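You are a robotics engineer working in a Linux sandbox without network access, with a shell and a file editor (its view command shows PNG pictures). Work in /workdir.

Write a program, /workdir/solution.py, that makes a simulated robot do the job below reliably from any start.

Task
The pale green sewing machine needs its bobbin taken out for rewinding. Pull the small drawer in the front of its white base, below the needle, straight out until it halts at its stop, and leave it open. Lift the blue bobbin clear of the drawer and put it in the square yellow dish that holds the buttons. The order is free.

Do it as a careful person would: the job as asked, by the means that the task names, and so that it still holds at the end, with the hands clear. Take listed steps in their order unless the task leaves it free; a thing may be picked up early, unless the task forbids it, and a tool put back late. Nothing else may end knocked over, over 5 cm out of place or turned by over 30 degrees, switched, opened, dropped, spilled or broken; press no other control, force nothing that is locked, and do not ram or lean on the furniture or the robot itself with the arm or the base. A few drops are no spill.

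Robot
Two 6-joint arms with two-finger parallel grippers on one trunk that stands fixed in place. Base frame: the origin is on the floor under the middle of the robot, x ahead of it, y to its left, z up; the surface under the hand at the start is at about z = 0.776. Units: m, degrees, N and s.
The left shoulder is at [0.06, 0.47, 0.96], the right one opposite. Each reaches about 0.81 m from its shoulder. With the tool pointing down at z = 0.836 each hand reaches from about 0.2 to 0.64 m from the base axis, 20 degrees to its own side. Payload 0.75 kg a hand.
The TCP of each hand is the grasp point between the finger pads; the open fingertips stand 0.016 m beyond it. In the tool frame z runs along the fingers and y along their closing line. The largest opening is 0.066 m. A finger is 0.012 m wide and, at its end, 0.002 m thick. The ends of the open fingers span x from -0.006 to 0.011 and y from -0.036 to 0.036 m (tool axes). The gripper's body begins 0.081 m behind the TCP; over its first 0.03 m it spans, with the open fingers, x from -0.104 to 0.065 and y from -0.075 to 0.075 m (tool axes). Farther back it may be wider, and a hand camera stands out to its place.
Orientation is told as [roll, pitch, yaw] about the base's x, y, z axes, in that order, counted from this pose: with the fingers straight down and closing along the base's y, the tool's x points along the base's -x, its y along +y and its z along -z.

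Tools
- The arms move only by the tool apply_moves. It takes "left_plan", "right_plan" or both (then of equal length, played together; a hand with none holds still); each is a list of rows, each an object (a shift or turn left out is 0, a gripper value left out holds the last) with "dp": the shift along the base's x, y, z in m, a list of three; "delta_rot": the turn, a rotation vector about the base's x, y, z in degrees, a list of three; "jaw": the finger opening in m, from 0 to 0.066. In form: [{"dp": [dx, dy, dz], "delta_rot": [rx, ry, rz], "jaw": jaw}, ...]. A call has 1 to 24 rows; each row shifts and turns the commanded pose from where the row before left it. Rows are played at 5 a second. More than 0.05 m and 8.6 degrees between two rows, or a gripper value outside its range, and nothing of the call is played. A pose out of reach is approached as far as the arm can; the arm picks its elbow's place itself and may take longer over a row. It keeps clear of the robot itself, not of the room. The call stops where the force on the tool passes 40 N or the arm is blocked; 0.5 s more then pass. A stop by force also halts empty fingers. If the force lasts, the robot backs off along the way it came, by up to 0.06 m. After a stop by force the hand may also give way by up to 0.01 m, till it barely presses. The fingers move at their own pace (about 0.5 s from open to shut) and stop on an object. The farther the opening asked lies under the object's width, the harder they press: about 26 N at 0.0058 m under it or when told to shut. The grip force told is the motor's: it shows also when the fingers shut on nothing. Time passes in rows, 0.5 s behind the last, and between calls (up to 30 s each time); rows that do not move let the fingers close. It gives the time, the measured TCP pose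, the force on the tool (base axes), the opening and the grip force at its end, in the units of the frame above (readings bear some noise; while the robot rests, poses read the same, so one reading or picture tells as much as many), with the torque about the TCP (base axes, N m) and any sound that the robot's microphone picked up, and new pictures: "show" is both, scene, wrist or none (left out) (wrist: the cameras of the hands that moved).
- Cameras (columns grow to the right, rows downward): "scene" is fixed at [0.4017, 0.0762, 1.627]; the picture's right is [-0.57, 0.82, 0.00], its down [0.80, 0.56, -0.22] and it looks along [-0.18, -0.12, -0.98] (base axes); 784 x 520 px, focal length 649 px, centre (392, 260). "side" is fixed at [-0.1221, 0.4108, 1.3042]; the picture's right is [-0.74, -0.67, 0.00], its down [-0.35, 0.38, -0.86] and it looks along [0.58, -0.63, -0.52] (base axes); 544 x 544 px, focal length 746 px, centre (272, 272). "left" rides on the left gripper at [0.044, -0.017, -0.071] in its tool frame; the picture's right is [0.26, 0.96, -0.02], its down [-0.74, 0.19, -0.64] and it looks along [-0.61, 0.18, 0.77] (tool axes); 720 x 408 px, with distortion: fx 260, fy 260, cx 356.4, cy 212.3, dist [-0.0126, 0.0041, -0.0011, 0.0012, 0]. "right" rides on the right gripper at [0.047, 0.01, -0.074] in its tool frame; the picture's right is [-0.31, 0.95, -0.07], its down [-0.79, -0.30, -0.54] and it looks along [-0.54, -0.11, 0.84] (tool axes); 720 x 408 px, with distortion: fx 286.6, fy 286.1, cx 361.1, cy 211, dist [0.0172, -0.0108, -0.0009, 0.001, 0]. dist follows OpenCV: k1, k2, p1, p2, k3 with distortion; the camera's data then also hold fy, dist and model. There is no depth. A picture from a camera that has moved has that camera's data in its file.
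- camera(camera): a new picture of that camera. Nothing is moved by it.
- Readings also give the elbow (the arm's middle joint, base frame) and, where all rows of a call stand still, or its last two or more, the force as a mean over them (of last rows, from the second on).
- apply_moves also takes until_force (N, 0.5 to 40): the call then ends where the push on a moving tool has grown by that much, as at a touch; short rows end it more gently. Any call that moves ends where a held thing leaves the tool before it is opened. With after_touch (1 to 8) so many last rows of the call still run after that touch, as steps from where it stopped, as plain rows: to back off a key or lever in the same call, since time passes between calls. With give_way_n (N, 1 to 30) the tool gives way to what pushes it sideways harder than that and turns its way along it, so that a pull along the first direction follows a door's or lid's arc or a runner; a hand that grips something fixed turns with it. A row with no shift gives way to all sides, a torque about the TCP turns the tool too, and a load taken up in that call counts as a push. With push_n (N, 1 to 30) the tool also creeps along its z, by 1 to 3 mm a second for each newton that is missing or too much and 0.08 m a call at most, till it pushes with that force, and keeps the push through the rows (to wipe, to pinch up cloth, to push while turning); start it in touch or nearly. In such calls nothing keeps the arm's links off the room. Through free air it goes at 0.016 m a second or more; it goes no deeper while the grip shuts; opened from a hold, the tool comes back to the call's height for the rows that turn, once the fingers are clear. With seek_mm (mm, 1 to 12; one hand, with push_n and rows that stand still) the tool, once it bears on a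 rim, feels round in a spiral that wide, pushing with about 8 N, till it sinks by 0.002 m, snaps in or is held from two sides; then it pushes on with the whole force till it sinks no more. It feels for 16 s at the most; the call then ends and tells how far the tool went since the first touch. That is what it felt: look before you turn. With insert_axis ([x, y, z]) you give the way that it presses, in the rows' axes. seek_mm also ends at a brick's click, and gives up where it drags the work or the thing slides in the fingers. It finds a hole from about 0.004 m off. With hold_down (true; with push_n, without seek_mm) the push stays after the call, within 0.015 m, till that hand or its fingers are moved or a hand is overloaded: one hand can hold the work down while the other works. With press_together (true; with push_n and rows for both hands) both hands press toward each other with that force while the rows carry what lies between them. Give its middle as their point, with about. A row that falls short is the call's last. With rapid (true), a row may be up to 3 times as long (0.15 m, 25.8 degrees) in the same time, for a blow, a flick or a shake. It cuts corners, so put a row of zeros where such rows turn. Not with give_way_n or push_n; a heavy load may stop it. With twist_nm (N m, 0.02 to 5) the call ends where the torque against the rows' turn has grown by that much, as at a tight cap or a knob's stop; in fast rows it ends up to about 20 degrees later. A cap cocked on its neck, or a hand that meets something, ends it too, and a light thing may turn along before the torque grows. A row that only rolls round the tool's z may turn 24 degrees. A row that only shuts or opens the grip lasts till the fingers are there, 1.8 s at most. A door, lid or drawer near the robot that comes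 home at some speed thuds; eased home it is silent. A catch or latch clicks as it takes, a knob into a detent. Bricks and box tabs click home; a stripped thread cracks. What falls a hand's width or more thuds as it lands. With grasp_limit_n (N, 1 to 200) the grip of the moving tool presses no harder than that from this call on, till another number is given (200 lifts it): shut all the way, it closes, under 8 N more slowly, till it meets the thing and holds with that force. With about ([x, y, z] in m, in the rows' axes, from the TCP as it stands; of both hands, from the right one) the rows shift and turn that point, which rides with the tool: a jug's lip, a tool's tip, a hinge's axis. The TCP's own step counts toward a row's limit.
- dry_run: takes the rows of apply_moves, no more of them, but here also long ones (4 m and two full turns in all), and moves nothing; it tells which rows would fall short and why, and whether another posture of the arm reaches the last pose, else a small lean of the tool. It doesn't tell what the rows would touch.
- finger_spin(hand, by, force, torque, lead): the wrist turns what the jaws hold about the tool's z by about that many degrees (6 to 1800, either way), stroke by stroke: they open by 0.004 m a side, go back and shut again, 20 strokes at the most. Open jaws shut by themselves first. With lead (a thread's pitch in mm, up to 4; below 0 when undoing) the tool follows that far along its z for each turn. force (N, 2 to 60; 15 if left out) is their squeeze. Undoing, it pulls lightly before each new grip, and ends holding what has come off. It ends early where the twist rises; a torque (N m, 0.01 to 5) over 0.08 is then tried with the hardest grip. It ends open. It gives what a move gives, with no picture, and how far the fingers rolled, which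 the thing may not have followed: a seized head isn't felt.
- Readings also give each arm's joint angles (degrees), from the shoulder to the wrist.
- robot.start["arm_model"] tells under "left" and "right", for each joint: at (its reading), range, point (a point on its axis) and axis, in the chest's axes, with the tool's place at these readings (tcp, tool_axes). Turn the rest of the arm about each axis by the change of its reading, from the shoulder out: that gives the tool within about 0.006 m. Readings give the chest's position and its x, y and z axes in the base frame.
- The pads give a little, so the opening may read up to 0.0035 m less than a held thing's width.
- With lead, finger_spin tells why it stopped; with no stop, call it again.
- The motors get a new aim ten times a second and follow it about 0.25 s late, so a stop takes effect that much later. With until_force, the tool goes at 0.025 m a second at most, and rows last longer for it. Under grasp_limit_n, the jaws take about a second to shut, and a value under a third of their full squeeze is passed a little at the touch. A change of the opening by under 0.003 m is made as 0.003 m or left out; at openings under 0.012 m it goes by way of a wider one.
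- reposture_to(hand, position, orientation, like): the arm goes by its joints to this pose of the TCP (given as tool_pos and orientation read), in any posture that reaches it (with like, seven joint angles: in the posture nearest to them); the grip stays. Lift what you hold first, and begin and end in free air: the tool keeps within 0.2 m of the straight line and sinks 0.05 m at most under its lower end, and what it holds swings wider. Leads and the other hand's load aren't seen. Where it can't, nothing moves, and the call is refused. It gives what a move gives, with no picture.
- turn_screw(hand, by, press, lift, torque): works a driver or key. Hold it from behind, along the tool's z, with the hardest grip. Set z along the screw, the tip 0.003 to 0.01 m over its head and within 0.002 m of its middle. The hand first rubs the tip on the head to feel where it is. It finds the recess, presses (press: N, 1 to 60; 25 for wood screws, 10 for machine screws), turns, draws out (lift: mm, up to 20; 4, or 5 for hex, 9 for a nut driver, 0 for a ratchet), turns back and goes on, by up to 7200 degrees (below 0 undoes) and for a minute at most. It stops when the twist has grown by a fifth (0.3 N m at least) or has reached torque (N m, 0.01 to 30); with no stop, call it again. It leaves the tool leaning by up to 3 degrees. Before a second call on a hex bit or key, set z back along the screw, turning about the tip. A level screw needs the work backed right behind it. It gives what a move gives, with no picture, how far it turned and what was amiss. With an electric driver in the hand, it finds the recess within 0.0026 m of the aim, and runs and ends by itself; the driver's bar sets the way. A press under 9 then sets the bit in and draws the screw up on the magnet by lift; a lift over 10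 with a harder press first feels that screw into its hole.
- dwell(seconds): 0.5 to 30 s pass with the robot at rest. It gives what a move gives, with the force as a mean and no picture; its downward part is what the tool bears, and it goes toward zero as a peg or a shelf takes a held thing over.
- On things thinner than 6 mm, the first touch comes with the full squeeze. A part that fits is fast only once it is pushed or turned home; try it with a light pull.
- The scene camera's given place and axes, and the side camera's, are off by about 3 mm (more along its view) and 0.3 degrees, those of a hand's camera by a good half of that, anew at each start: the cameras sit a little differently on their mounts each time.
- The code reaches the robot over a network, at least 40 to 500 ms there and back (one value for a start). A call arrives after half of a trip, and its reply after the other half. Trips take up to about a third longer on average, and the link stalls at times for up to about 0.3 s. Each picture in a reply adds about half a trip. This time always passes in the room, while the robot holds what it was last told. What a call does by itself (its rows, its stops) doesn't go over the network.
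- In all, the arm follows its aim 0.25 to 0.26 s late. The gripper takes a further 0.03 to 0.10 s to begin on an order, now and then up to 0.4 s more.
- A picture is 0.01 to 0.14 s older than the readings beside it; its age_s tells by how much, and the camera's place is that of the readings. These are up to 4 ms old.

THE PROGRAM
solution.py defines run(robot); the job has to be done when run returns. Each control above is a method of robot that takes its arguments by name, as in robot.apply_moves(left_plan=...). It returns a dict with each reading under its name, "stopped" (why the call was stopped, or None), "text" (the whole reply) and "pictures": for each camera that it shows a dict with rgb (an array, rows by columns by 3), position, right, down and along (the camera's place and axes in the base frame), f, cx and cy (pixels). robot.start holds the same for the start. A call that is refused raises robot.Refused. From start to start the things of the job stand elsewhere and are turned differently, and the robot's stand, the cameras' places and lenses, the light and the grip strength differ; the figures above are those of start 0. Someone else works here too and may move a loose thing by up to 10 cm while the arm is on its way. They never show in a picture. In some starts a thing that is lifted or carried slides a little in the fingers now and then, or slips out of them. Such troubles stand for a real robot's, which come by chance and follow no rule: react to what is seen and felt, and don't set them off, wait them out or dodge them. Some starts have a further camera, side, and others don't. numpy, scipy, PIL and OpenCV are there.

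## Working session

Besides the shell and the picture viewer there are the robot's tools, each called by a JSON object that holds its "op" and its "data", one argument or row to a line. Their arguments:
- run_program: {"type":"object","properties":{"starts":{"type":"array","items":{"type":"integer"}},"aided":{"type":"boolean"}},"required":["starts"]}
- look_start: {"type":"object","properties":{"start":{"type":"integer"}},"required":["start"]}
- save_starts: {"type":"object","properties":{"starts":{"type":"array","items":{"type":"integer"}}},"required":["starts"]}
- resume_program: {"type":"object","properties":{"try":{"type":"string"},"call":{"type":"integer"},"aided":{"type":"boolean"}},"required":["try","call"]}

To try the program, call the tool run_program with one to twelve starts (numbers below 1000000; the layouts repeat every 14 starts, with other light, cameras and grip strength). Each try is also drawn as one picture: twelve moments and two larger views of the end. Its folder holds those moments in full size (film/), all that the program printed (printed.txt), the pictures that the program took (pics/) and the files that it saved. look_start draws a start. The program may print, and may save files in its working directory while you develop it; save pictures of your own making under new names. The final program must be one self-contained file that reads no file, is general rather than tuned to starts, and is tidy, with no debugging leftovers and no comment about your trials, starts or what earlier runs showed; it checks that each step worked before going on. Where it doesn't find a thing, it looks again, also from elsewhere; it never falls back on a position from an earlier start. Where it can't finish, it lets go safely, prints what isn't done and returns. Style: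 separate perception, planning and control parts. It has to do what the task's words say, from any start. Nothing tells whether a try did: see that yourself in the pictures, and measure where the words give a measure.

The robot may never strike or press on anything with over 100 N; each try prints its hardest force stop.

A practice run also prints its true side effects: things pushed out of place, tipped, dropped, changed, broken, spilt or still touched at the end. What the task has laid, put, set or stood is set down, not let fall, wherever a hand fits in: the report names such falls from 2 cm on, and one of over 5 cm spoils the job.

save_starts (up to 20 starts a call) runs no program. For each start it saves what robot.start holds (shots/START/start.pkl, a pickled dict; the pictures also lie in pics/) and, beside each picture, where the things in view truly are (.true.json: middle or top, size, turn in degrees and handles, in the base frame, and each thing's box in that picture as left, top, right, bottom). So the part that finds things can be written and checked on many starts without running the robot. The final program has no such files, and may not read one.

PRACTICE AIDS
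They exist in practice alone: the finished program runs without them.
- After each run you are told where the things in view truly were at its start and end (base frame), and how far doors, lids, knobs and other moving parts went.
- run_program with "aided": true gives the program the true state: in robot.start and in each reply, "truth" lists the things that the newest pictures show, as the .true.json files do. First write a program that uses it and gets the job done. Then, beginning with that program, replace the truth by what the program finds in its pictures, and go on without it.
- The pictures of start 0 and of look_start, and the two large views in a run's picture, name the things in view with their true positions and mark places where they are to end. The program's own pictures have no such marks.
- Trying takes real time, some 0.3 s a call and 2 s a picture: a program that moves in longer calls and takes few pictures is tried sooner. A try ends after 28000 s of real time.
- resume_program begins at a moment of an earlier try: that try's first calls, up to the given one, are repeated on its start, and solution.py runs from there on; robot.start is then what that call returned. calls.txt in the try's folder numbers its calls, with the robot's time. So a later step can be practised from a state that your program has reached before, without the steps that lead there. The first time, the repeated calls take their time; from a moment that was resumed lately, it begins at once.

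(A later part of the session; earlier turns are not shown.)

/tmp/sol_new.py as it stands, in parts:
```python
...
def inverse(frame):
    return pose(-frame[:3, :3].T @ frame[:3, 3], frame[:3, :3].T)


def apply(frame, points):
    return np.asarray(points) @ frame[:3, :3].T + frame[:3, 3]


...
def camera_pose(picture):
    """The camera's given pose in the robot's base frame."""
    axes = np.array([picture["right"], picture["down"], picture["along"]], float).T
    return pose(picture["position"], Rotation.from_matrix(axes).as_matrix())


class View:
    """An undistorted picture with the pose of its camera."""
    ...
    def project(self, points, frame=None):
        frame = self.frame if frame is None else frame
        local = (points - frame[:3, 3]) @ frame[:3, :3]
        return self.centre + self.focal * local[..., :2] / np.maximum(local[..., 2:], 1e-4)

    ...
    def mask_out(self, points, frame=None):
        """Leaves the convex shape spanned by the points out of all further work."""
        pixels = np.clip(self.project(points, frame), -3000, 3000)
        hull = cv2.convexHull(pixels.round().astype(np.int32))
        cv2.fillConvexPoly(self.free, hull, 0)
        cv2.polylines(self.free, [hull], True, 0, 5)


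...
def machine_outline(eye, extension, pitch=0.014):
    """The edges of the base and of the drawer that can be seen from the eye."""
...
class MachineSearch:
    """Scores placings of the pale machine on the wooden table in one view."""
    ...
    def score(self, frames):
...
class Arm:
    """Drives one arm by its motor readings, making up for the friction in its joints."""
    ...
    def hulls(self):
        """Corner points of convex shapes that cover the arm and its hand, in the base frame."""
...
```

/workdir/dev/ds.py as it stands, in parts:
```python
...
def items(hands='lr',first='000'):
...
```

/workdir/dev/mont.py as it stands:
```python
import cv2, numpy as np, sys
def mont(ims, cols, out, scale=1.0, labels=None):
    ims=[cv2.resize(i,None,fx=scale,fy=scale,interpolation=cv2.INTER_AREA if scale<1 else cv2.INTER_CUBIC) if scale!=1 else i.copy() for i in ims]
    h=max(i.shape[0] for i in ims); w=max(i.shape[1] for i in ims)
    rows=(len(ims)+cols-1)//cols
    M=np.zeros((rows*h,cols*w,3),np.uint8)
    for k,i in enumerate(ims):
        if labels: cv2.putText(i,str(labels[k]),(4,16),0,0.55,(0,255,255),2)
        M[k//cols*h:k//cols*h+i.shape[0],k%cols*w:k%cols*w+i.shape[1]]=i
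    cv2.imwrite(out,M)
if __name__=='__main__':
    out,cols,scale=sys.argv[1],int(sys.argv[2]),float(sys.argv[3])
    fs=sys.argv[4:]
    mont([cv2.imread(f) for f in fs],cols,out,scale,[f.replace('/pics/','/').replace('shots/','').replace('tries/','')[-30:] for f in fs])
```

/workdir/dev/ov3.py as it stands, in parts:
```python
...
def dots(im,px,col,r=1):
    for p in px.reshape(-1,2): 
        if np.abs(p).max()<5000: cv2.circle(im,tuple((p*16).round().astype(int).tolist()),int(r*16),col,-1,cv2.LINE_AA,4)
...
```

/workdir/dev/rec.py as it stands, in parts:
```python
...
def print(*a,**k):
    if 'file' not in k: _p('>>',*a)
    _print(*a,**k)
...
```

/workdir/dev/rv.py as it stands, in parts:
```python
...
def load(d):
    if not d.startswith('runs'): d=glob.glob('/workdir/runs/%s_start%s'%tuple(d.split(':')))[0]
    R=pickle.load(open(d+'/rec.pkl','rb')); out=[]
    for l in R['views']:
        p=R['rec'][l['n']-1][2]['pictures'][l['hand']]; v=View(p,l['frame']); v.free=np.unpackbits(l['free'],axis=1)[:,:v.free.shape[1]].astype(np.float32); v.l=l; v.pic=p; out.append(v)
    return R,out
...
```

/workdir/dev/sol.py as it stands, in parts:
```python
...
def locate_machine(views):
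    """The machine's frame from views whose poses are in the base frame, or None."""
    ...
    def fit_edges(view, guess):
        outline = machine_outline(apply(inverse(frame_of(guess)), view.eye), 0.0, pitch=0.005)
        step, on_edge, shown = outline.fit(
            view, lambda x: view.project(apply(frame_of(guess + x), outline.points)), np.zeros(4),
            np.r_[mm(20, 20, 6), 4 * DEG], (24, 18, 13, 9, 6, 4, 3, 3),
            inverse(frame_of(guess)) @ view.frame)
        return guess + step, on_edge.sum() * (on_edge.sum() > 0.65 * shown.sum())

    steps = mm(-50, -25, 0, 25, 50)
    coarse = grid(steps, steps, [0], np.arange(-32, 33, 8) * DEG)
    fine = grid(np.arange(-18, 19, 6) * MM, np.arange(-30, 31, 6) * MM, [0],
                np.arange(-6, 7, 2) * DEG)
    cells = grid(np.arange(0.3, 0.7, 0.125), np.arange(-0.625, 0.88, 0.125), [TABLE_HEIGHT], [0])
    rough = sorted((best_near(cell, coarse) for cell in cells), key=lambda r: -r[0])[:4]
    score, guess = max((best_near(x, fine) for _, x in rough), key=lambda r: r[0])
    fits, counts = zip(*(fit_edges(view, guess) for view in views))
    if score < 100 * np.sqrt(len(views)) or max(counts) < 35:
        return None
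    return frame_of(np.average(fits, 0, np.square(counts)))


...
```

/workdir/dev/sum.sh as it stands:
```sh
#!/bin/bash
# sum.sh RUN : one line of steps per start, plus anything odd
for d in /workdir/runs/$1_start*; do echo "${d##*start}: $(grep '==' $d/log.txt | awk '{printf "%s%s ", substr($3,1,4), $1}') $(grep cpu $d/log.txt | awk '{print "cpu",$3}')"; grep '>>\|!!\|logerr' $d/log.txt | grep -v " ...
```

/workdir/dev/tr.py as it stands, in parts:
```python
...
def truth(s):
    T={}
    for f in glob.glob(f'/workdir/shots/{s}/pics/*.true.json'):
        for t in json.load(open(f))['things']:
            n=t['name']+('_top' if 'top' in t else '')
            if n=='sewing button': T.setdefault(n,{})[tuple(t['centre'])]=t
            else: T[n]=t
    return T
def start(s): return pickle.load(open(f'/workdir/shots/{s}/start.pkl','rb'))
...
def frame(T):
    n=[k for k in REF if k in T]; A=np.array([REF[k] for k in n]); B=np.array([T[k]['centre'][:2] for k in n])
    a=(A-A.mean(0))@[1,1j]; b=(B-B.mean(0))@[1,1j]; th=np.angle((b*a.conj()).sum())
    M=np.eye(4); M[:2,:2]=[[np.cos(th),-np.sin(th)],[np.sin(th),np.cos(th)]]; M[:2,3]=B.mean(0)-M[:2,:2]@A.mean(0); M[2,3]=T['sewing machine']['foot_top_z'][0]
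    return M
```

View /workdir/dev/a.png

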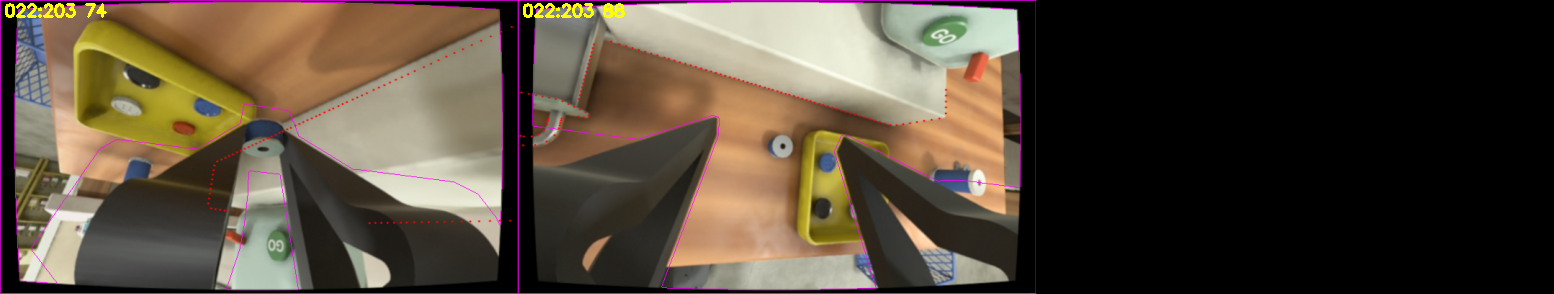

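{"op": "run_program", "data": {
  "starts": [207,208,209,210,211,212,213]
}}

```text
start 207: the program ran to its end; ended at 311 s after 139 calls; force stops 0; side effects: none; picture: runs/023_start207/film.png
truly, at the start (base frame, m): sewing machine bobbin drawer middle [0.462, 0.1, 0.803], slid to 0.0 (shut 0.0, open 0.055); fitted bobbin middle [0.463, 0.105, 0.804], turned -84.0 degrees; button saucer top [0.345, -0.064, 0.786], turned 111.0 degrees; denim patch middle [0.423, 0.336, 0.785], its own corners [[0.503, 0.274, 0.786], [0.483, 0.411, 0.785], [0.347, 0.396, 0.785], [0.366, 0.26, 0.786]], 100% lying open; sewing machine presser foot middle [0.553, 0.144, 0.9], slid to 0.0 (shut 0.0, open 0.012); sewing machine needle bar middle [0.533, 0.101, 0.9], slid to -0.0 (shut 0.0, open 0.012); sewing button middle [0.313, -0.049, 0.789], turned 111.0 degrees; sewing button middle [0.329, -0.098, 0.789], turned 111.0 degrees; button saucer middle [0.345, -0.064, 0.793], turned 111.0 degrees; sewing button middle [0.361, -0.031, 0.789], turned 111.0 degrees; sewing machine start button middle [0.486, -0.145, 0.883], slid to -0.0 (shut 0.0, open 0.003); sewing button middle [0.377, -0.08, 0.789], turned 111.0 degrees; sewing machine bobbin winder middle [0.557, -0.158, 1.061], slid to 0.0 (shut 0.0, open 0.02); sewing machine power switch middle [0.48, -0.2, 0.88], turned to -0.0 degrees (shut 0.0, open 36.0); handkerchief middle [0.449, 0.547, 0.784], its own corners [[0.544, 0.439, 0.786], [0.558, 0.636, 0.784], [0.36, 0.651, 0.786], [0.346, 0.454, 0.786]], 100% lying open; sewing machine middle [0.541, -0.023, 0.925], turned -89.0 degrees
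truly, at the end (base frame, m): sewing machine bobbin drawer middle [0.407, 0.098, 0.803], slid to 0.055 (shut 0.0, open 0.055); fitted bobbin middle [0.346, -0.069, 0.793], turned -174.0 degrees; button saucer top [0.343, -0.066, 0.786], turned 111.0 degrees; sewing machine start button middle [0.486, -0.145, 0.883], slid to -0.0 (shut 0.0, open 0.003); sewing machine power switch middle [0.48, -0.2, 0.88], turned to -0.0 degrees (shut 0.0, open 36.0); sewing button middle [0.327, -0.099, 0.789], turned 111.0 degrees; sewing button middle [0.311, -0.051, 0.789], turned 111.0 degrees; button saucer middle [0.343, -0.066, 0.793], turned 111.0 degrees; sewing button middle [0.375, -0.082, 0.789], turned 111.0 degrees; sewing machine hand wheel middle [0.552, -0.242, 0.993], turned to 0.0 degrees (shut 0.0, open 360.0); sewing button middle [0.359, -0.032, 0.789], turned 111.0 degrees; denim patch middle [0.423, 0.336, 0.785], its own corners [[0.503, 0.274, 0.786], [0.483, 0.411, 0.785], [0.347, 0.396, 0.785], [0.366, 0.26, 0.786]], 100% lying open; sewing machine middle [0.541, -0.023, 0.925], turned -89.0 degrees; thread spool middle [0.394, -0.337, 0.797], turned 91.0 degrees; handkerchief middle [0.449, 0.547, 0.784], its own corners [[0.544, 0.439, 0.786], [0.558, 0.636, 0.784], [0.36, 0.651, 0.786], [0.346, 0.454, 0.786]], 100% lying open; sewing machine needle bar middle [0.533, 0.101, 0.9], slid to -0.0 (shut 0.0, open 0.012)
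truly, parts that move: sewing machine bobbin drawer slides from 0 (shut) to 55 (open) mm: 0 at the start, 0 to 55 on the way, 55 at the end; sewing machine presser foot slides from 0 (shut) to 12 (open) mm: 0 at the start, 0 to 0 on the way, 0 at the end; sewing machine needle bar slides from 0 (shut) to 12 (open) mm: -0 at the start, -0 to -0 on the way, -0 at the end; sewing machine start button slides from 0 (shut) to 3 (open) mm: -0 at the start, -0 to -0 on the way, -0 at the end; sewing machine bobbin winder slides from 0 (shut) to 20 (open) mm: 0 at the start, 0 to 0 on the way, 0 at the end; sewing machine power switch turns from 0 (shut) to 36 (open) degrees: -0 at the start, -0 to -0 on the way, -0 at the end; sewing machine hand wheel turns from 0 (shut) to 360 (open) degrees: 0 at the start, 0 to 0 on the way, 0 at the end; water distiller start button slides from 0 (shut) to 3 (open) mm: -0 at the start, -0 to -0 on the way, -0 at the end
Setback: the sewing machine was not found
Done: the drawer is open to its stop and the bobbin lies in the dish.

start 208: the program ran to its end; ended at 172 s after 74 calls; force stops 0; side effects: none; picture: runs/023_start208/film.png
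truly, at the start (base frame, m): sewing machine bobbin drawer middle [0.512, -0.062, 0.798], slid to 0.0 (shut 0.0, open 0.055); button saucer top [0.409, -0.21, 0.781], turned 159.0 degrees; sewing machine start button middle [0.544, -0.306, 0.878], slid to -0.0 (shut 0.0, open 0.003); sewing machine power switch middle [0.539, -0.361, 0.874], turned to -0.0 degrees (shut 0.0, open 36.0); sewing button middle [0.376, -0.224, 0.783], turned 159.0 degrees; sewing button middle [0.423, -0.244, 0.783], turned 159.0 degrees; sewing machine bobbin winder middle [0.614, -0.317, 1.055], slid to 0.0 (shut 0.0, open 0.02); button saucer middle [0.409, -0.21, 0.787], turned 159.0 degrees; sewing button middle [0.395, -0.176, 0.783], turned 159.0 degrees; sewing button middle [0.442, -0.197, 0.783], turned 159.0 degrees; sewing machine hand wheel middle [0.612, -0.402, 0.988], turned to 0.0 degrees (shut 0.0, open 360.0); denim patch middle [0.467, 0.173, 0.779], its own corners [[0.549, 0.113, 0.781], [0.525, 0.249, 0.78], [0.39, 0.23, 0.78], [0.412, 0.095, 0.78]], 100% lying open; sewing machine middle [0.595, -0.183, 0.92], turned -87.0 degrees; sewing machine presser foot middle [0.602, -0.016, 0.895], slid to 0.0 (shut 0.0, open 0.012); sewing machine needle bar middle [0.584, -0.059, 0.895], slid to -0.0 (shut 0.0, open 0.012); thread spool middle [0.457, -0.501, 0.791], turned 67.0 degrees
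truly, at the end (base frame, m): sewing machine bobbin drawer middle [0.458, -0.065, 0.798], slid to 0.055 (shut 0.0, open 0.055); fitted bobbin middle [0.408, -0.21, 0.787], turned 23.0 degrees; button saucer top [0.41, -0.209, 0.781], turned 160.0 degrees; denim patch middle [0.467, 0.173, 0.779], its own corners [[0.549, 0.113, 0.781], [0.525, 0.249, 0.78], [0.39, 0.23, 0.78], [0.412, 0.095, 0.78]], 100% lying open; thread spool middle [0.457, -0.501, 0.791], turned 67.0 degrees; empty bobbin middle [0.48, -0.56, 0.784], turned 93.0 degrees; handkerchief middle [0.487, 0.384, 0.778], its own corners [[0.585, 0.279, 0.78], [0.594, 0.476, 0.779], [0.396, 0.486, 0.78], [0.387, 0.289, 0.78]], 100% lying open; sewing machine power switch middle [0.539, -0.361, 0.874], turned to -0.0 degrees (shut 0.0, open 36.0); sewing machine presser foot middle [0.602, -0.016, 0.895], slid to 0.0 (shut 0.0, open 0.012); water distiller start button middle [0.505, -0.924, 0.881], slid to -0.0 (shut 0.0, open 0.003); sewing machine start button middle [0.544, -0.306, 0.878], slid to -0.0 (shut 0.0, open 0.003); sewing machine bobbin winder middle [0.614, -0.317, 1.055], slid to 0.0 (shut 0.0, open 0.02); sewing machine needle bar middle [0.584, -0.059, 0.895], slid to -0.0 (shut 0.0, open 0.012)
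truly, parts that move: sewing machine bobbin drawer slides from 0 (shut) to 55 (open) mm: 0 at the start, 0 to 55 on the way, 55 at the end; sewing machine start button slides from 0 (shut) to 3 (open) mm: -0 at the start, -0 to -0 on the way, -0 at the end; sewing machine power switch turns from 0 (shut) to 36 (open) degrees: -0 at the start, -0 to -0 on the way, -0 at the end; sewing machine bobbin winder slides from 0 (shut) to 20 (open) mm: 0 at the start, 0 to 0 on the way, 0 at the end; sewing machine hand wheel turns from 0 (shut) to 360 (open) degrees: 0 at the start, 0 to 0 on the way, 0 at the end; sewing machine presser foot slides from 0 (shut) to 12 (open) mm: 0 at the start, 0 to 0 on the way, 0 at the end; sewing machine needle bar slides from 0 (shut) to 12 (open) mm: -0 at the start, -0 to -0 on the way, -0 at the end; purple buttons drawer slides from 0 (shut) to 115 (open) mm: 0 at the start, 0 to 0 on the way, 0 at the end
Done: the drawer is open to its stop and the bobbin lies in the dish.

start 209: the program ran to its end; ended at 241 s after 100 calls; force stops 0; side effects: none; picture: runs/023_start209/film.png
truly, at the start (base frame, m): sewing machine bobbin drawer middle [0.499, -0.026, 0.799], slid to 0.0 (shut 0.0, open 0.055); button saucer top [0.405, -0.208, 0.782], turned -50.0 degrees; sewing machine start button middle [0.545, -0.268, 0.879], slid to -0.0 (shut 0.0, open 0.003); sewing button middle [0.368, -0.203, 0.785], turned -50.0 degrees; sewing button middle [0.4, -0.245, 0.785], turned -50.0 degrees; button saucer middle [0.405, -0.208, 0.789], turned -50.0 degrees; sewing button middle [0.409, -0.171, 0.785], turned -50.0 degrees; sewing machine bobbin winder middle [0.616, -0.275, 1.057], slid to 0.0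 (shut 0.0, open 0.02); sewing button middle [0.44, -0.212, 0.785], turned -50.0 degrees; sewing machine power switch middle [0.543, -0.323, 0.876], turned to -0.0 degrees (shut 0.0, open 36.0); sewing machine middle [0.589, -0.142, 0.921], turned -84.0 degrees; sewing machine hand wheel middle [0.618, -0.359, 0.989], turned to 0.0 degrees (shut 0.0, open 360.0); sewing machine needle bar middle [0.57, -0.019, 0.896], slid to -0.0 (shut 0.0, open 0.012); sewing machine presser foot middle [0.586, 0.026, 0.896], slid to 0.0 (shut 0.0, open 0.012); denim patch middle [0.44, 0.206, 0.781], its own corners [[0.525, 0.151, 0.782], [0.494, 0.286, 0.781], [0.359, 0.259, 0.781], [0.39, 0.125, 0.782]], 100% lying open; thread spool middle [0.47, -0.467, 0.802], turned 96.0 degrees
truly, at the end (base frame, m): sewing machine bobbin drawer middle [0.445, -0.033, 0.799], slid to 0.0548 (shut 0.0, open 0.055); fitted bobbin middle [0.406, -0.209, 0.789], turned 105.0 degrees; button saucer top [0.405, -0.208, 0.782], turned -50.0 degrees; denim patch middle [0.44, 0.206, 0.781], its own corners [[0.525, 0.151, 0.782], [0.494, 0.286, 0.781], [0.359, 0.259, 0.781], [0.39, 0.125, 0.782]], 100% lying open; thread spool middle [0.47, -0.467, 0.802], turned 96.0 degrees; empty bobbin middle [0.496, -0.525, 0.785], turned 96.0 degrees; handkerchief middle [0.448, 0.418, 0.78], its own corners [[0.551, 0.319, 0.781], [0.549, 0.516, 0.78], [0.35, 0.514, 0.782], [0.353, 0.317, 0.782]], 100% lying open; sewing machine power switch middle [0.543, -0.323, 0.876], turned to -0.0 degrees (shut 0.0, open 36.0); sewing machine hand wheel middle [0.618, -0.359, 0.989], turned to 0.0 degrees (shut 0.0, open 360.0); sewing machine presser foot middle [0.586, 0.026, 0.896], slid to 0.0 (shut 0.0, open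 0.012); sewing machine needle bar middle [0.57, -0.019, 0.896], slid to -0.0 (shut 0.0, open 0.012); sewing machine start button middle [0.545, -0.268, 0.879], slid to -0.0 (shut 0.0, open 0.003); sewing button middle [0.4, -0.245, 0.785], turned -50.0 degrees; sewing machine bobbin winder middle [0.616, -0.275, 1.057], slid to 0.0 (shut 0.0, open 0.02); water distiller start button middle [0.542, -0.887, 0.882], slid to -0.0 (shut 0.0, open 0.003)
truly, parts that move: sewing machine bobbin drawer slides from 0 (shut) to 55 (open) mm: 0 at the start, 0 to 55 on the way, 54.8 at the end; sewing machine start button slides from 0 (shut) to 3 (open) mm: -0 at the start, -0 to -0 on the way, -0 at the end; sewing machine bobbin winder slides from 0 (shut) to 20 (open) mm: 0 at the start, 0 to 0 on the way, 0 at the end; sewing machine power switch turns from 0 (shut) to 36 (open) degrees: -0 at the start, -0 to -0 on the way, -0 at the end; sewing machine hand wheel turns from 0 (shut) to 360 (open) degrees: 0 at the start, 0 to 0 on the way, 0 at the end; sewing machine needle bar slides from 0 (shut) to 12 (open) mm: -0 at the start, -0 to -0 on the way, -0 at the end; sewing machine presser foot slides from 0 (shut) to 12 (open) mm: 0 at the start, 0 to 0 on the way, 0 at the end; water distiller start button slides from 0 (shut) to 3 (open) mm: -0 at the start, -0 to -0 on the way, -0 at the end
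Done: the drawer is open to its stop and the bobbin lies in the dish.

start 210: the program ran to its end; ended at 298 s after 129 calls; force stops 0; side effects: none; picture: runs/023_start210/film.png
truly, at the start (base frame, m): sewing machine bobbin drawer middle [0.47, 0.084, 0.795], slid to 0.0 (shut 0.0, open 0.055); fitted bobbin middle [0.478, 0.096, 0.796], turned 30.0 degrees; button saucer top [0.369, -0.096, 0.779], turned 180.0 degrees; sewing machine start button middle [0.489, -0.16, 0.876], slid to -0.0 (shut 0.0, open 0.003); sewing machine power switch middle [0.482, -0.215, 0.872], turned to -0.0 degrees (shut 0.0, open 36.0); sewing machine bobbin winder middle [0.559, -0.175, 1.053], slid to 0.0 (shut 0.0, open 0.02); sewing button middle [0.344, -0.119, 0.782], turned 180.0 degrees; button saucer middle [0.369, -0.096, 0.786], turned 180.0 degrees; sewing button middle [0.394, -0.122, 0.782], turned 180.0 degrees; sewing button middle [0.344, -0.069, 0.782], turned 180.0 degrees; sewing machine hand wheel middle [0.553, -0.259, 0.986], turned to 0.0 degrees (shut 0.0, open 360.0); sewing button middle [0.395, -0.072, 0.782], turned 180.0 degrees; sewing machine middle [0.547, -0.04, 0.918], turned -90.0 degrees; sewing machine presser foot middle [0.562, 0.127, 0.892], slid to 0.0 (shut 0.0, open 0.012); sewing machine needle bar middle [0.541, 0.084, 0.893], slid to -0.0 (shut 0.0, open 0.012); denim patch middle [0.436, 0.322, 0.777], its own corners [[0.515, 0.258, 0.778], [0.498, 0.395, 0.777], [0.361, 0.383, 0.777], [0.378, 0.247, 0.778]], 100% lying open
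truly, at the end (base frame, m): sewing machine bobbin drawer middle [0.415, 0.084, 0.795], slid to 0.0549 (shut 0.0, open 0.055); fitted bobbin middle [0.37, -0.096, 0.786], turned -5.0 degrees; button saucer top [0.37, -0.097, 0.779], turned 180.0 degrees; empty bobbin middle [0.413, -0.411, 0.781], turned 90.0 degrees; thread spool middle [0.393, -0.351, 0.791], turned 90.0 degrees; denim patch middle [0.436, 0.322, 0.777], its own corners [[0.515, 0.258, 0.778], [0.498, 0.395, 0.777], [0.361, 0.383, 0.777], [0.378, 0.247, 0.778]], 100% lying open; sewing machine hand wheel middle [0.553, -0.259, 0.986], turned to -0.0 degrees (shut 0.0, open 360.0); sewing machine power switch middle [0.482, -0.215, 0.872], turned to -0.0 degrees (shut 0.0, open 36.0); handkerchief middle [0.467, 0.532, 0.776], its own corners [[0.559, 0.422, 0.778], [0.578, 0.618, 0.776], [0.38, 0.638, 0.778], [0.362, 0.441, 0.778]], 100% lying open; water distiller start button middle [0.42, -0.776, 0.879], slid to -0.0 (shut 0.0, open 0.003); sewing machine bobbin winder middle [0.559, -0.175, 1.053], slid to 0.0 (shut 0.0, open 0.02); sewing machine presser foot middle [0.562, 0.127, 0.892], slid to 0.0 (shut 0.0, open 0.012); sewing machine start button middle [0.489, -0.16, 0.876], slid to -0.0 (shut 0.0, open 0.003); sewing machine needle bar middle [0.541, 0.084, 0.893], slid to -0.0 (shut 0.0, open 0.012); sewing button middle [0.345, -0.121, 0.782], turned 180.0 degrees; sewing button middle [0.395, -0.124, 0.782], turned 180.0 degrees
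truly, parts that move: sewing machine bobbin drawer slides from 0 (shut) to 55 (open) mm: 0 at the start, 0 to 55 on the way, 54.9 at the end; sewing machine start button slides from 0 (shut) to 3 (open) mm: -0 at the start, -0 to -0 on the way, -0 at the end; sewing machine power switch turns from 0 (shut) to 36 (open) degrees: -0 at the start, -0 to -0 on the way, -0 at the end; sewing machine bobbin winder slides from 0 (shut) to 20 (open) mm: 0 at the start, 0 to 0 on the way, 0 at the end; sewing machine hand wheel turns from 0 (shut) to 360 (open) degrees: 0 at the start, 0 to 0 on the way, -0 at the end; sewing machine presser foot slides from 0 (shut) to 12 (open) mm: 0 at the start, 0 to 0 on the way, 0 at the end; sewing machine needle bar slides from 0 (shut) to 12 (open) mm: -0 at the start, -0 to -0 on the way, -0 at the end; water distiller start button slides from 0 (shut) to 3 (open) mm: -0 at the start, -0 to -0 on the way, -0 at the end
Setback: stopped in row 4 (left hand): the held thing left the tool; the commanded pose is now the measured one
Done: the drawer is open to its stop and the bobbin lies in the dish.

start 211: the program ran to its end; ended at 178 s after 77 calls; force stops 0; side effects: none; picture: runs/023_start211/film.png
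truly, at the start (base frame, m): sewing machine bobbin drawer middle [0.49, -0.12, 0.807], slid to 0.0 (shut 0.0, open 0.055); button saucer top [0.354, -0.427, 0.791], turned 2.0 degrees; sewing machine hand wheel middle [0.532, -0.471, 0.997], turned to 0.0 degrees (shut 0.0, open 360.0); sewing machine bobbin winder middle [0.548, -0.389, 1.064], slid to 0.0 (shut 0.0, open 0.02); sewing machine power switch middle [0.467, -0.419, 0.884], turned to -0.0 degrees (shut 0.0, open 36.0); sewing machine start button middle [0.48, -0.366, 0.887], slid to -0.0 (shut 0.0, open 0.003); sewing button middle [0.38, -0.453, 0.793], turned 2.0 degrees; button saucer middle [0.354, -0.427, 0.798], turned 2.0 degrees; sewing button middle [0.379, -0.402, 0.793], turned 2.0 degrees; sewing button middle [0.328, -0.452, 0.793], turned 2.0 degrees; thread spool middle [0.362, -0.543, 0.809], turned 83.0 degrees; sewing button middle [0.328, -0.401, 0.793], turned 2.0 degrees; sewing machine middle [0.552, -0.253, 0.929], turned -97.0 degrees; handkerchief middle [0.54, 0.324, 0.788], its own corners [[0.618, 0.204, 0.789], [0.66, 0.397, 0.788], [0.466, 0.44, 0.789], [0.425, 0.247, 0.79]], 100% lying open; empty bobbin middle [0.376, -0.605, 0.793], turned 83.0 degrees; pink washcloth middle [0.75, 0.649, 1.158], its own corners [[0.752, 0.54, 1.104], [0.778, 0.74, 1.092], [0.752, 0.756, 1.1], [0.719, 0.553, 1.087]], 21% lying open
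truly, at the end (base frame, m): sewing machine bobbin drawer middle [0.435, -0.114, 0.807], slid to 0.055 (shut 0.0, open 0.055); fitted bobbin middle [0.356, -0.436, 0.797], turned -60.0 degrees; button saucer top [0.356, -0.427, 0.791], turned 2.0 degrees; empty bobbin middle [0.376, -0.605, 0.793], turned 83.0 degrees; thread spool middle [0.362, -0.543, 0.809], turned 83.0 degrees; sewing machine hand wheel middle [0.532, -0.471, 0.997], turned to 0.0 degrees (shut 0.0, open 360.0); sewing button middle [0.33, -0.452, 0.793], turned 2.0 degrees; denim patch middle [0.485, 0.119, 0.788], its own corners [[0.555, 0.047, 0.79], [0.555, 0.185, 0.789], [0.418, 0.189, 0.789], [0.418, 0.052, 0.79]], 100% lying open; sewing machine power switch middle [0.467, -0.419, 0.884], turned to -0.0 degrees (shut 0.0, open 36.0); sewing button middle [0.382, -0.454, 0.793], turned 2.0 degrees; button saucer middle [0.356, -0.427, 0.798], turned 2.0 degrees; water distiller start button middle [0.339, -0.969, 0.89], slid to -0.0 (shut 0.0, open 0.003); sewing button middle [0.33, -0.401, 0.793], turned 2.0 degrees; sewing button middle [0.381, -0.402, 0.793], turned 2.0 degrees; sewing machine bobbin winder middle [0.548, -0.389, 1.064], slid to 0.0 (shut 0.0, open 0.02); sewing machine start button middle [0.48, -0.366, 0.887], slid to -0.0 (shut 0.0, open 0.003)
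truly, parts that move: sewing machine bobbin drawer slides from 0 (shut) to 55 (open) mm: 0 at the start, 0 to 55 on the way, 55 at the end; sewing machine hand wheel turns from 0 (shut) to 360 (open) degrees: 0 at the start, 0 to 0 on the way, 0 at the end; sewing machine bobbin winder slides from 0 (shut) to 20 (open) mm: 0 at the start, 0 to 0 on the way, 0 at the end; sewing machine power switch turns from 0 (shut) to 36 (open) degrees: -0 at the start, -0 to -0 on the way, -0 at the end; sewing machine start button slides from 0 (shut) to 3 (open) mm: -0 at the start, -0 to -0 on the way, -0 at the end; sewing machine presser foot slides from 0 (shut) to 12 (open) mm: 0 at the start, 0 to 0 on the way, 0 at the end; water distiller start button slides from 0 (shut) to 3 (open) mm: -0 at the start, -0 to -0 on the way, -0 at the end; sewing machine needle bar slides from 0 (shut) to 12 (open) mm: -0 at the start, -0 to -0 on the way, -0 at the end
Done: the drawer is open to its stop and the bobbin lies in the dish.

start 212: the program ran to its end; ended at 177 s after 72 calls; force stops 0; side effects: none; picture: runs/023_start212/film.png
truly, at the start (base frame, m): sewing machine bobbin drawer middle [0.449, 0.162, 0.81], slid to 0.0 (shut 0.0, open 0.055); fitted bobbin middle [0.455, 0.16, 0.811], turned -26.0 degrees; button saucer top [0.336, 0.06, 0.793], turned -6.0 degrees; sewing machine start button middle [0.488, -0.081, 0.89], slid to -0.0 (shut 0.0, open 0.003); sewing button middle [0.357, 0.031, 0.796], turned -6.0 degrees; sewing button middle [0.307, 0.039, 0.796], turned -6.0 degrees; button saucer middle [0.336, 0.06, 0.8], turned -6.0 degrees; sewing button middle [0.363, 0.08, 0.796], turned -6.0 degrees; sewing machine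 middle [0.536, 0.044, 0.932], turned -85.0 degrees; sewing button middle [0.314, 0.088, 0.796], turned -6.0 degrees; sewing machine power switch middle [0.485, -0.136, 0.886], turned to -0.0 degrees (shut 0.0, open 36.0); sewing machine needle bar middle [0.52, 0.168, 0.907], slid to -0.0 (shut 0.0, open 0.012); sewing machine bobbin winder middle [0.559, -0.089, 1.067], slid to 0.0 (shut 0.0, open 0.02); sewing machine presser foot middle [0.537, 0.212, 0.907], slid to 0.0 (shut 0.0, open 0.012); denim patch middle [0.396, 0.396, 0.791], its own corners [[0.48, 0.339, 0.793], [0.452, 0.474, 0.792], [0.317, 0.451, 0.792], [0.344, 0.316, 0.792]], 100% lying open; sewing machine hand wheel middle [0.559, -0.174, 1.0], turned to 0.0 degrees (shut 0.0, open 360.0)
truly, at the end (base frame, m): sewing machine bobbin drawer middle [0.394, 0.157, 0.81], slid to 0.055 (shut 0.0, open 0.055); fitted bobbin middle [0.337, 0.059, 0.8], turned 24.0 degrees; button saucer top [0.336, 0.059, 0.793], turned -6.0 degrees; denim patch middle [0.396, 0.396, 0.791], its own corners [[0.48, 0.339, 0.793], [0.452, 0.474, 0.792], [0.317, 0.451, 0.792], [0.344, 0.316, 0.792]], 100% lying open; thread spool middle [0.408, -0.278, 0.812], turned 95.0 degrees; empty bobbin middle [0.433, -0.336, 0.796], turned 95.0 degrees; handkerchief middle [0.41, 0.608, 0.79], its own corners [[0.511, 0.505, 0.792], [0.514, 0.703, 0.791], [0.315, 0.706, 0.792], [0.313, 0.509, 0.792]], 100% lying open; sewing machine hand wheel middle [0.559, -0.174, 1.0], turned to -0.0 degrees (shut 0.0, open 360.0); sewing machine power switch middle [0.485, -0.136, 0.887], turned to -0.0 degrees (shut 0.0, open 36.0); sewing machine presser foot middle [0.537, 0.212, 0.907], slid to 0.0 (shut 0.0, open 0.012); sewing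 machine needle bar middle [0.52, 0.168, 0.907], slid to -0.0 (shut 0.0, open 0.012); sewing machine start button middle [0.488, -0.081, 0.89], slid to -0.0 (shut 0.0, open 0.003); sewing machine bobbin winder middle [0.559, -0.089, 1.067], slid to 0.0 (shut 0.0, open 0.02); water distiller start button middle [0.469, -0.699, 0.893], slid to -0.0 (shut 0.0, open 0.003); sewing button middle [0.314, 0.087, 0.796], turned -6.0 degrees; sewing button middle [0.363, 0.08, 0.796], turned -6.0 degrees
truly, parts that move: sewing machine bobbin drawer slides from 0 (shut) to 55 (open) mm: 0 at the start, 0 to 55 on the way, 55 at the end; sewing machine start button slides from 0 (shut) to 3 (open) mm: -0 at the start, -0 to -0 on the way, -0 at the end; sewing machine power switch turns from 0 (shut) to 36 (open) degrees: -0 at the start, -0 to -0 on the way, -0 at the end; sewing machine needle bar slides from 0 (shut) to 12 (open) mm: -0 at the start, -0 to -0 on the way, -0 at the end; sewing machine bobbin winder slides from 0 (shut) to 20 (open) mm: 0 at the start, 0 to 0 on the way, 0 at the end; sewing machine presser foot slides from 0 (shut) to 12 (open) mm: 0 at the start, 0 to 0 on the way, 0 at the end; sewing machine hand wheel turns from 0 (shut) to 360 (open) degrees: 0 at the start, 0 to 0 on the way, -0 at the end; water distiller start button slides from 0 (shut) to 3 (open) mm: -0 at the start, -0 to -0 on the way, -0 at the end
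Done: the drawer is open to its stop and the bobbin lies in the dish.

start 213: the program ran to its end; ended at 203 s after 92 calls; force stops 0; side effects: none; picture: runs/023_start213/film.png
truly, at the start (base frame, m): sewing machine bobbin drawer middle [0.549, 0.527, 0.807], slid to 0.0 (shut 0.0, open 0.055); button saucer top [0.455, 0.433, 0.79], turned -2.0 degrees; thread spool middle [0.447, 0.097, 0.801], turned 166.0 degrees; empty bobbin middle [0.464, 0.036, 0.793], turned 87.0 degrees; sewing button middle [0.429, 0.41, 0.793], turned -2.0 degrees; sewing button middle [0.431, 0.46, 0.793], turned -2.0 degrees; button saucer middle [0.455, 0.433, 0.797], turned -2.0 degrees; sewing button middle [0.479, 0.406, 0.793], turned -2.0 degrees; sewing button middle [0.48, 0.456, 0.793], turned -2.0 degrees; sewing machine start button middle [0.554, 0.282, 0.887], slid to -0.0 (shut 0.0, open 0.003); sewing machine bobbin winder middle [0.623, 0.263, 1.065], slid to 0.0 (shut 0.0, open 0.02); sewing machine middle [0.619, 0.398, 0.929], turned -93.0 degrees; sewing machine power switch middle [0.544, 0.227, 0.884], turned to -0.0 degrees (shut 0.0, open 36.0); sewing machine needle bar middle [0.62, 0.523, 0.904], slid to -0.0 (shut 0.0, open 0.012); sewing machine hand wheel middle [0.612, 0.179, 0.997], turned to 0.0 degrees (shut 0.0, open 360.0); sewing machine presser foot middle [0.643, 0.564, 0.904], slid to 0.0 (shut 0.0, open 0.012)
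truly, at the end (base frame, m): sewing machine bobbin drawer middle [0.494, 0.53, 0.807], slid to 0.055 (shut 0.0, open 0.055); fitted bobbin middle [0.456, 0.435, 0.797], turned 154.0 degrees; button saucer top [0.459, 0.436, 0.79], turned -2.0 degrees; water distiller start button middle [0.449, -0.329, 0.89], slid to -0.0 (shut 0.0, open 0.003); empty bobbin middle [0.464, 0.036, 0.793], turned 87.0 degrees; distilled water jug middle [0.497, -0.394, 0.941], turned 107.0 degrees; denim patch middle [0.529, 0.766, 0.789], its own corners [[0.604, 0.698, 0.79], [0.595, 0.836, 0.789], [0.458, 0.831, 0.789], [0.467, 0.695, 0.79]], 100% lying open; thread spool middle [0.447, 0.097, 0.801], turned 166.0 degrees; handkerchief middle [0.572, 0.974, 0.788], its own corners [[0.658, 0.859, 0.79], [0.688, 1.054, 0.788], [0.492, 1.084, 0.79], [0.462, 0.89, 0.79]], 100% lying open; sewing button middle [0.434, 0.462, 0.793], turned -2.0 degrees
truly, parts that move: sewing machine bobbin drawer slides from 0 (shut) to 55 (open) mm: 0 at the start, 0 to 55 on the way, 55 at the end; sewing machine start button slides from 0 (shut) to 3 (open) mm: -0 at the start, -0 to -0 on the way, -0 at the end; sewing machine bobbin winder slides from 0 (shut) to 20 (open) mm: 0 at the start, 0 to 0 on the way, 0 at the end; sewing machine power switch turns from 0 (shut) to 36 (open) degrees: -0 at the start, -0 to -0 on the way, -0 at the end; sewing machine needle bar slides from 0 (shut) to 12 (open) mm: -0 at the start, -0 to -0 on the way, -0 at the end; sewing machine hand wheel turns from 0 (shut) to 360 (open) degrees: 0 at the start, 0 to 0 on the way, -0 at the end; sewing machine presser foot slides from 0 (shut) to 12 (open) mm: 0 at the start, 0 to 0 on the way, 0 at the end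; water distiller start button slides from 0 (shut) to 3 (open) mm: -0 at the start, -0 to -0 on the way, -0 at the end
Done: the drawer is open to its stop and the bobbin lies in the dish.
```

```bash
cd /workdir/dev && ./sum.sh 023; grep -n "machine" ../runs/023_start207/log.txt ../runs/022_start201/log.txt; cat t_loc.py; tail -22 rec.py; grep -c . ../runs/023_start207/calls.txt; head -50 ../runs/023_start207/calls.txt | cut -c1-60 | grep camera | tr '\n' ';' | cut -c1-900
```

```text
207: surv0 surv30 open62 fetc85 deli111 fetc132 fini135  cpu 44
 30 >> Setback: the sewing machine was not found
208: surv0 open8 fetc30 deli56 fetc68 fini70  cpu 28
209: surv0 open8 fetc30 fetc59 deli80 fetc93 fini95  cpu 40
210: surv0 open8 fetc29 fetc57 fetc82 deli104 fetc117 fini119  cpu 49
 53 !! STOPPED stopped in row 4 (left hand): the held thing left the tool; the commanded pose is now the measured one
 53 !! TEXT ['stopped in row 4 (left hand): the held thing left the tool; the commanded pose is now the measured one']
 53 >> Setback: stopped in row 4 (left hand): the held thing left the tool; the commanded pose is now the measured one
211: surv0 open8 fetc35 deli53 fetc68 fini71  cpu 25
212: surv0 open8 fetc29 deli52 fetc66 fini68  cpu 27
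213: surv0 open8 fetc29 fetc56 deli73 fetc86 fini88  cpu 32
../runs/023_start207/log.txt:1:  0 machine None
../runs/023_start207/log.txt:5:  6 machine None
../runs/023_start207/log.txt:8: 14 machine None
../runs/023_start207/log.txt:11: 22 machine None
../runs/023_start207/log.txt:14: 30 machine None
../runs/023_start207/log.txt:15: 30 >> Setback: the sewing machine was not found
../runs/023_start207/log.txt:19: 36 machine None
../runs/023_start207/log.txt:22: 44 machine None
../runs/023_start207/log.txt:25: 52 machine None
../runs/023_start207/log.txt:28: 60 machine ('(446.7 102.7 783.4)', 'err', '')
../runs/022_start201/log.txt:1:  0 machine None
../runs/022_start201/log.txt:5:  6 machine None
../runs/022_start201/log.txt:8: 14 machine ('(452.5 59.8 773.6)', 'err', '')
import sys,glob,pickle; sys.path.insert(0,'/workdir/dev')
import sol; from sol import *
from tr import truth,start,frame
from rv import load
class Rb: pass
def masked(d,c):
    rb=Rb(); rb.start=d; v=View(d['pictures'][c],camera_pose(d['pictures'][c]))
    for n in('left','right'):
        for h in Arm(rb,n).hulls(): v.mask_out(h)
    return v
def e(views,M):
    F=locate_machine(views)
    return ' None' if F is None else '%5.0f'%(np.linalg.norm(F[:2,3]-M[:2,3])*1000)
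if 'runs' in sys.argv:
  for d in sorted(glob.glob('/workdir/runs/01[1-9]_start*')):
    s=int(d.split('start')[1])
    try: R,V=load(d.replace('/workdir/runs/','').replace('_start',':'))
    except Exception as x: continue
    M=R['M'] if R.get('M') is not None else frame(truth(s%14)); a=[masked(R['start'],c) for c in('scene','side')]
    fx=[v for v in V if v.l['hand'] in('scene','side')][:2]
    for v in fx: v.frame=camera_pose(v.pic)
    print(d[-12:],'scene',e([a[0],fx[0]],M),'both',e(a+fx,M),'parked scene',e(fx[:1],M),'parked',e(fx,M))
else:
  for s in range(60):
    d=start(s);M=frame(truth(s)); a=[masked(d,c) for c in('scene','side')]
    print(s,e(a[:1],M),e(a,M),end=' | ' if s%5<4 else '\n')
_wrap(globals(),'suspect_bobbins',lambda r,*a,**k:_p('suspects',[_b(x) for x in r],_t('fitted bobbin')))
_wrap(globals(),'bite',lambda r,*a:len(r)==1 and _ST['crew'].hand and np.allclose(a[0][0],_ST['crew'].hand.tool) and _p('bite %.1f'%(r[0]*1000)))
_wrap(globals(),'find_dish',lambda r,*a,**k:_p('dish',r and (_v(r.middle),_v(r.free_spot),'c%.2f'%r.certainty),_t('button saucer')))
_wrap(globals(),'locate_machine',lambda r,*a,**k:_p('machine',None if r is None else (_v(r[:3,3]),'err',_v(difference(r,_trueM())*[1,1,1,.0573,.0573,.0573]) if _ST['truth'] else '')))
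for _n in('bobbin_grip','handle_grip'): _wrap(Planner,_n,lambda r,p,*a,_n=_n,**k:_p(_n,'LR'[int(p.kinematics.shoulder[1]<0)],_ang(r.tool),'jaw %.1f merit %.1f'%(r.jaw*1000,r.merit)))
_wrap(Job,'__init__',lambda r,j,*a:_ST.update(job=j,crew=j.crew))
_wrap(Job,'next_step',lambda r,j:_p('==',r.__name__))
_run=run; _print=print
def print(*a,**k):
    if 'file' not in k: _p('>>',*a)
    _print(*a,**k)
def run(robot):
    t=_time.process_time()
    try: _run(_Robot(robot))
    finally:
        _p('cpu %.0f'%(_time.process_time()-t),[np.degrees(a.learnt).round(1).tolist() for a in _ST['crew'].arms])
        _pk.dump(dict(start=robot.start,rec=_REC,M=_ST.get('M'),views=[dict(d,frame=v.frame,free=np.packbits(v.free>.99,axis=1)) for v,d in _VIEWS]),open('rec.pkl','wb'))
_pick=Job.pick_up
def _pick2(j,*a): j.crew.hand.picture(); return _pick(j,*a)
Job.pick_up=_pick2
_wrap(Hand,'descend',lambda r,h,g:_p('  descended',_v(apply(g,PAD)),'miss',_v(h.miss(g))))
_wrap(Arm,'turn_command',lambda r,a,c:_p('  creep',_v(apply(_ST['crew'].hand.tool,PAD))))
139
5 9.0 s camera;6 9.5 s camera;9 14.2 s camera;12 18.0 s camera;13 18.5 s camera;14 19.0 s camera;17 25.6 s camera;20 30.3 s camera;21 30.8 s camera;22 31.4 s camera;25 38.9 s camera;28 43.8 s camera;29 44.4 s camera;30 44.9 s camera;35 56.2 s camera;36 56.8 s camera;39 61.1 s camera;42 65.0 s camera;43 65.5 s camera;44 66.1 s camera;47 72.0 s camera;50 76.8 s camera;
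```

```bash
cd /workdir/dev && cat tr.py | head -30; cat > loc.py <<'E'
from rv import *
from tr import truth,start,frame
class Rb: pass
def masked(d,pic,rd=None):
    rb=Rb(); rb.start=dict(d); rb.start.update({k:v for k,v in (rd or {}).items() if k.startswith(('left','right'))}); v=View(pic,camera_pose(pic))
    for n in('left','right'):
        for h in Arm(rb,n).hulls(): v.mask_out(h)
    return v
def survey_views(d,upto=6):
    R,V=load(d); S=R['start']; out=[masked(S,S['pictures'][c]) for c in('scene','side') if c in S['pictures']]; last=None
    for n,k,r in R['rec'][:upto]:
        if isinstance(r,str): continue
        if n!='camera': last=r
        elif k['camera'][0]=='s': out.append(masked(S,r['pictures'][k['camera']],last))
        else: p=r['pictures'][k['camera']]; out.append(View(p,camera_pose(p)))
    return out
def draw(v,M):
    im=v.rgb[...,::-1].astype(np.uint8).copy()
    cv2.drawContours(im,cv2.findContours(np.uint8(v.free<.5),cv2.RETR_LIST,cv2.CHAIN_APPROX_SIMPLE)[0],-1,(255,0,255),1)
    dots(im,v.project(apply(M,machine_outline(apply(inverse(M),v.eye),0,pitch=.01).points)),(0,0,255),.8)
    return cv2.resize(im,None,fx=400/im.shape[0],fy=400/im.shape[0],interpolation=cv2.INTER_AREA)
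if __name__=='__main__':
    ims=[]
    for d in sys.argv[1:]:
        M=frame(truth(int(d.split(':')[1])%14))
        for v in survey_views(d)[-2:]:
            s=MachineSearch(v); print(d,s.score(M[None]))
            ims+=[draw(v,M)]
            if v.rgb.shape[1]>600: ims+=[cv2.resize(np.uint8(255*np.clip(s.maps*[1,1,10],0,1)),ims[-1].shape[1::-1])]
    mont(ims,3,'/workdir/dev/a.png',.85,['']*len(ims))
E
python loc.py 023:207 022:201
```

```text
import json,pickle,glob,numpy as np,sys
def truth(s):
    T={}
    for f in glob.glob(f'/workdir/shots/{s}/pics/*.true.json'):
        for t in json.load(open(f))['things']:
            n=t['name']+('_top' if 'top' in t else '')
            if n=='sewing button': T.setdefault(n,{})[tuple(t['centre'])]=t
            else: T[n]=t
    return T
def start(s): return pickle.load(open(f'/workdir/shots/{s}/start.pkl','rb'))
if __name__=='__main__':
  for s in map(int,sys.argv[1:]):
    T=truth(s); d=start(s)
    D=T.get('sewing machine bobbin drawer',{}); B=T.get('fitted bobbin',{}); S=T.get('button saucer',{}); M=T['sewing machine']
    print(s,list(d['pictures']),'M',M['centre'],M['size'],M['yaw'],M['foot_top_z'])
    print('   D',D.get('centre'),D.get('handles'),D.get('axis'),D.get('now'),D.get('shut_open'),'B',B.get('centre'),B.get('size'),B.get('tilt'))
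    print('   S',S.get('centre'),S.get('size'),S.get('yaw'),'L',d['left_tool_pos'],'R',d['right_tool_pos'], 'scene',d['pictures']['scene']['position'], len(T['sewing button']))
    print('   ',[k for k in T if not k.startswith('sewing')])
REF={'sewing machine':(0.095,-0.1243),'sewing machine bobbin drawer':(0.018,0),'sewing machine start button':(0.037,-0.2443),'sewing machine power switch':(0.030,-0.2993),'sewing machine bobbin winder':(0.107,-0.2593),'sewing machine needle bar':(0.089,0),'sewing machine hand wheel':(0.101,-0.3433),'sewing machine presser foot':(0.110,0.0427)}
def frame(T):
    n=[k for k in REF if k in T]; A=np.array([REF[k] for k in n]); B=np.array([T[k]['centre'][:2] for k in n])
    a=(A-A.mean(0))@[1,1j]; b=(B-B.mean(0))@[1,1j]; th=np.angle((b*a.conj()).sum())
    M=np.eye(4); M[:2,:2]=[[np.cos(th),-np.sin(th)],[np.sin(th),np.cos(th)]]; M[:2,3]=B.mean(0)-M[:2,:2]@A.mean(0); M[2,3]=T['sewing machine']['foot_top_z'][0]
    return M
023:207 [95.376366]
023:207 [142.63832]
022:201 [216.51277]
022:201 [117.193954]
```

View /workdir/dev/a.png

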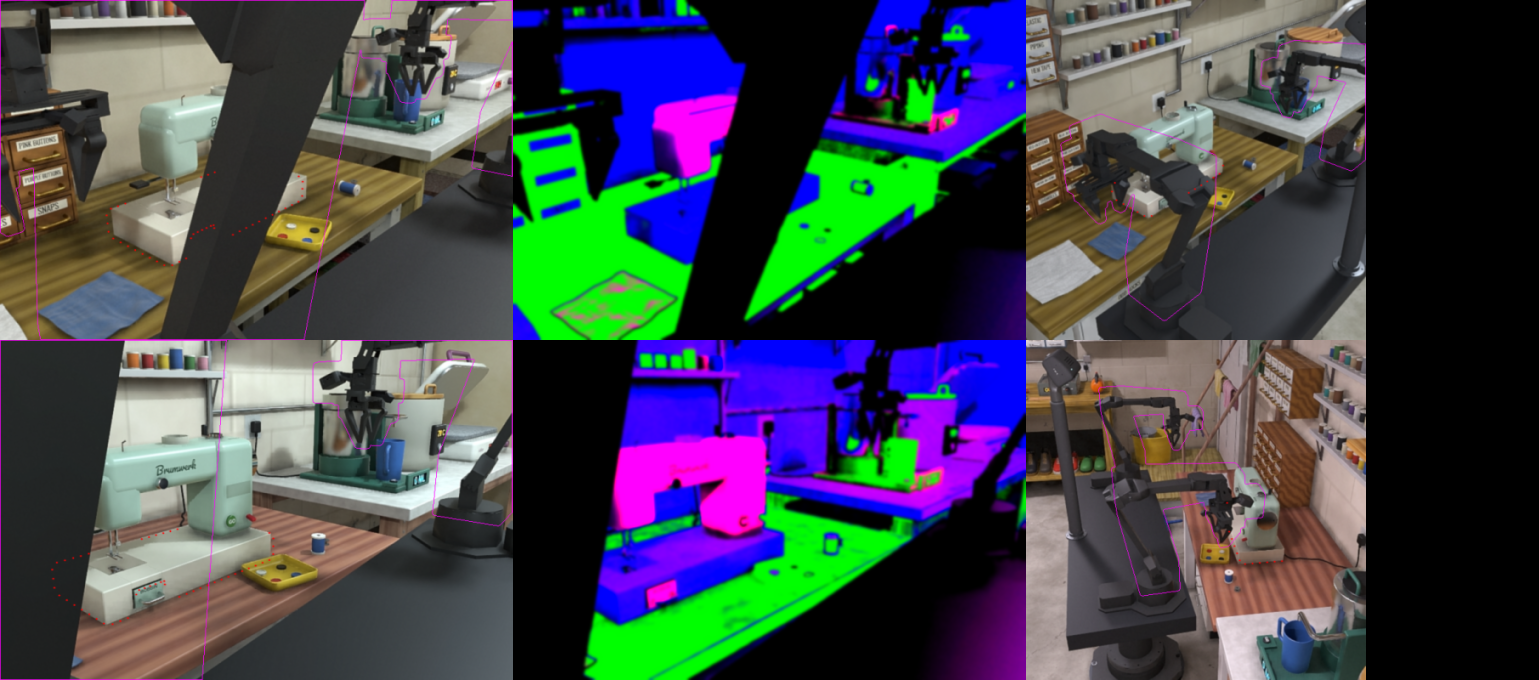

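```bash
cd /workdir/dev && cat > tmp.py <<'E'
from loc import *
import sol,inspect
src=inspect.getsource(sol.locate_machine).replace("    if score < 100","    print('score %.0f need %.0f'%(score,100*np.sqrt(len(views))),'guess err',np.round((guess[:2]-MM_[:2,3])*1000),counts,DBG);DBG.clear()\n    if score < 100").replace("        return guess + step,","        DBG.append('%d/%d'%(on_edge.sum(),shown.sum()))\n        return guess + step,").replace('counts,DBG','DBG')
sol.DBG=[]; exec(src,sol.__dict__)
sol.MM_=frame(truth(207%14))
for n in (0,6,14,22,30):
    vs=survey_views('023:207',n); sol.locate_machine(vs)
mont([draw(v,sol.MM_) for v in vs[4:]],4,'/workdir/dev/a.png',.55,['']*12)
E
python tmp.py
```

```text
score 397 need 141 guess err [12. -5.] ['20/20', '15/15']
score 637 need 200 guess err [12. -5.] ['20/20', '15/15', '0/0', '5/5']
score 1118 need 283 guess err [12. -5.] ['20/20', '15/15', '0/0', '5/5', '112/173', '80/172', '14/14', '18/18']
score 1494 need 346 guess err [12. -5.] ['20/20', '15/15', '0/0', '5/5', '112/173', '80/172', '14/14', '18/18', '2/11', '18/51', '13/13', '11/11']
score 1977 need 400 guess err [12. -5.] ['20/20', '15/15', '0/0', '5/5', '112/173', '80/172', '14/14', '18/18', '2/11', '18/51', '13/13', '11/11', '140/227', '125/259', '13/13', '17/17']
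```

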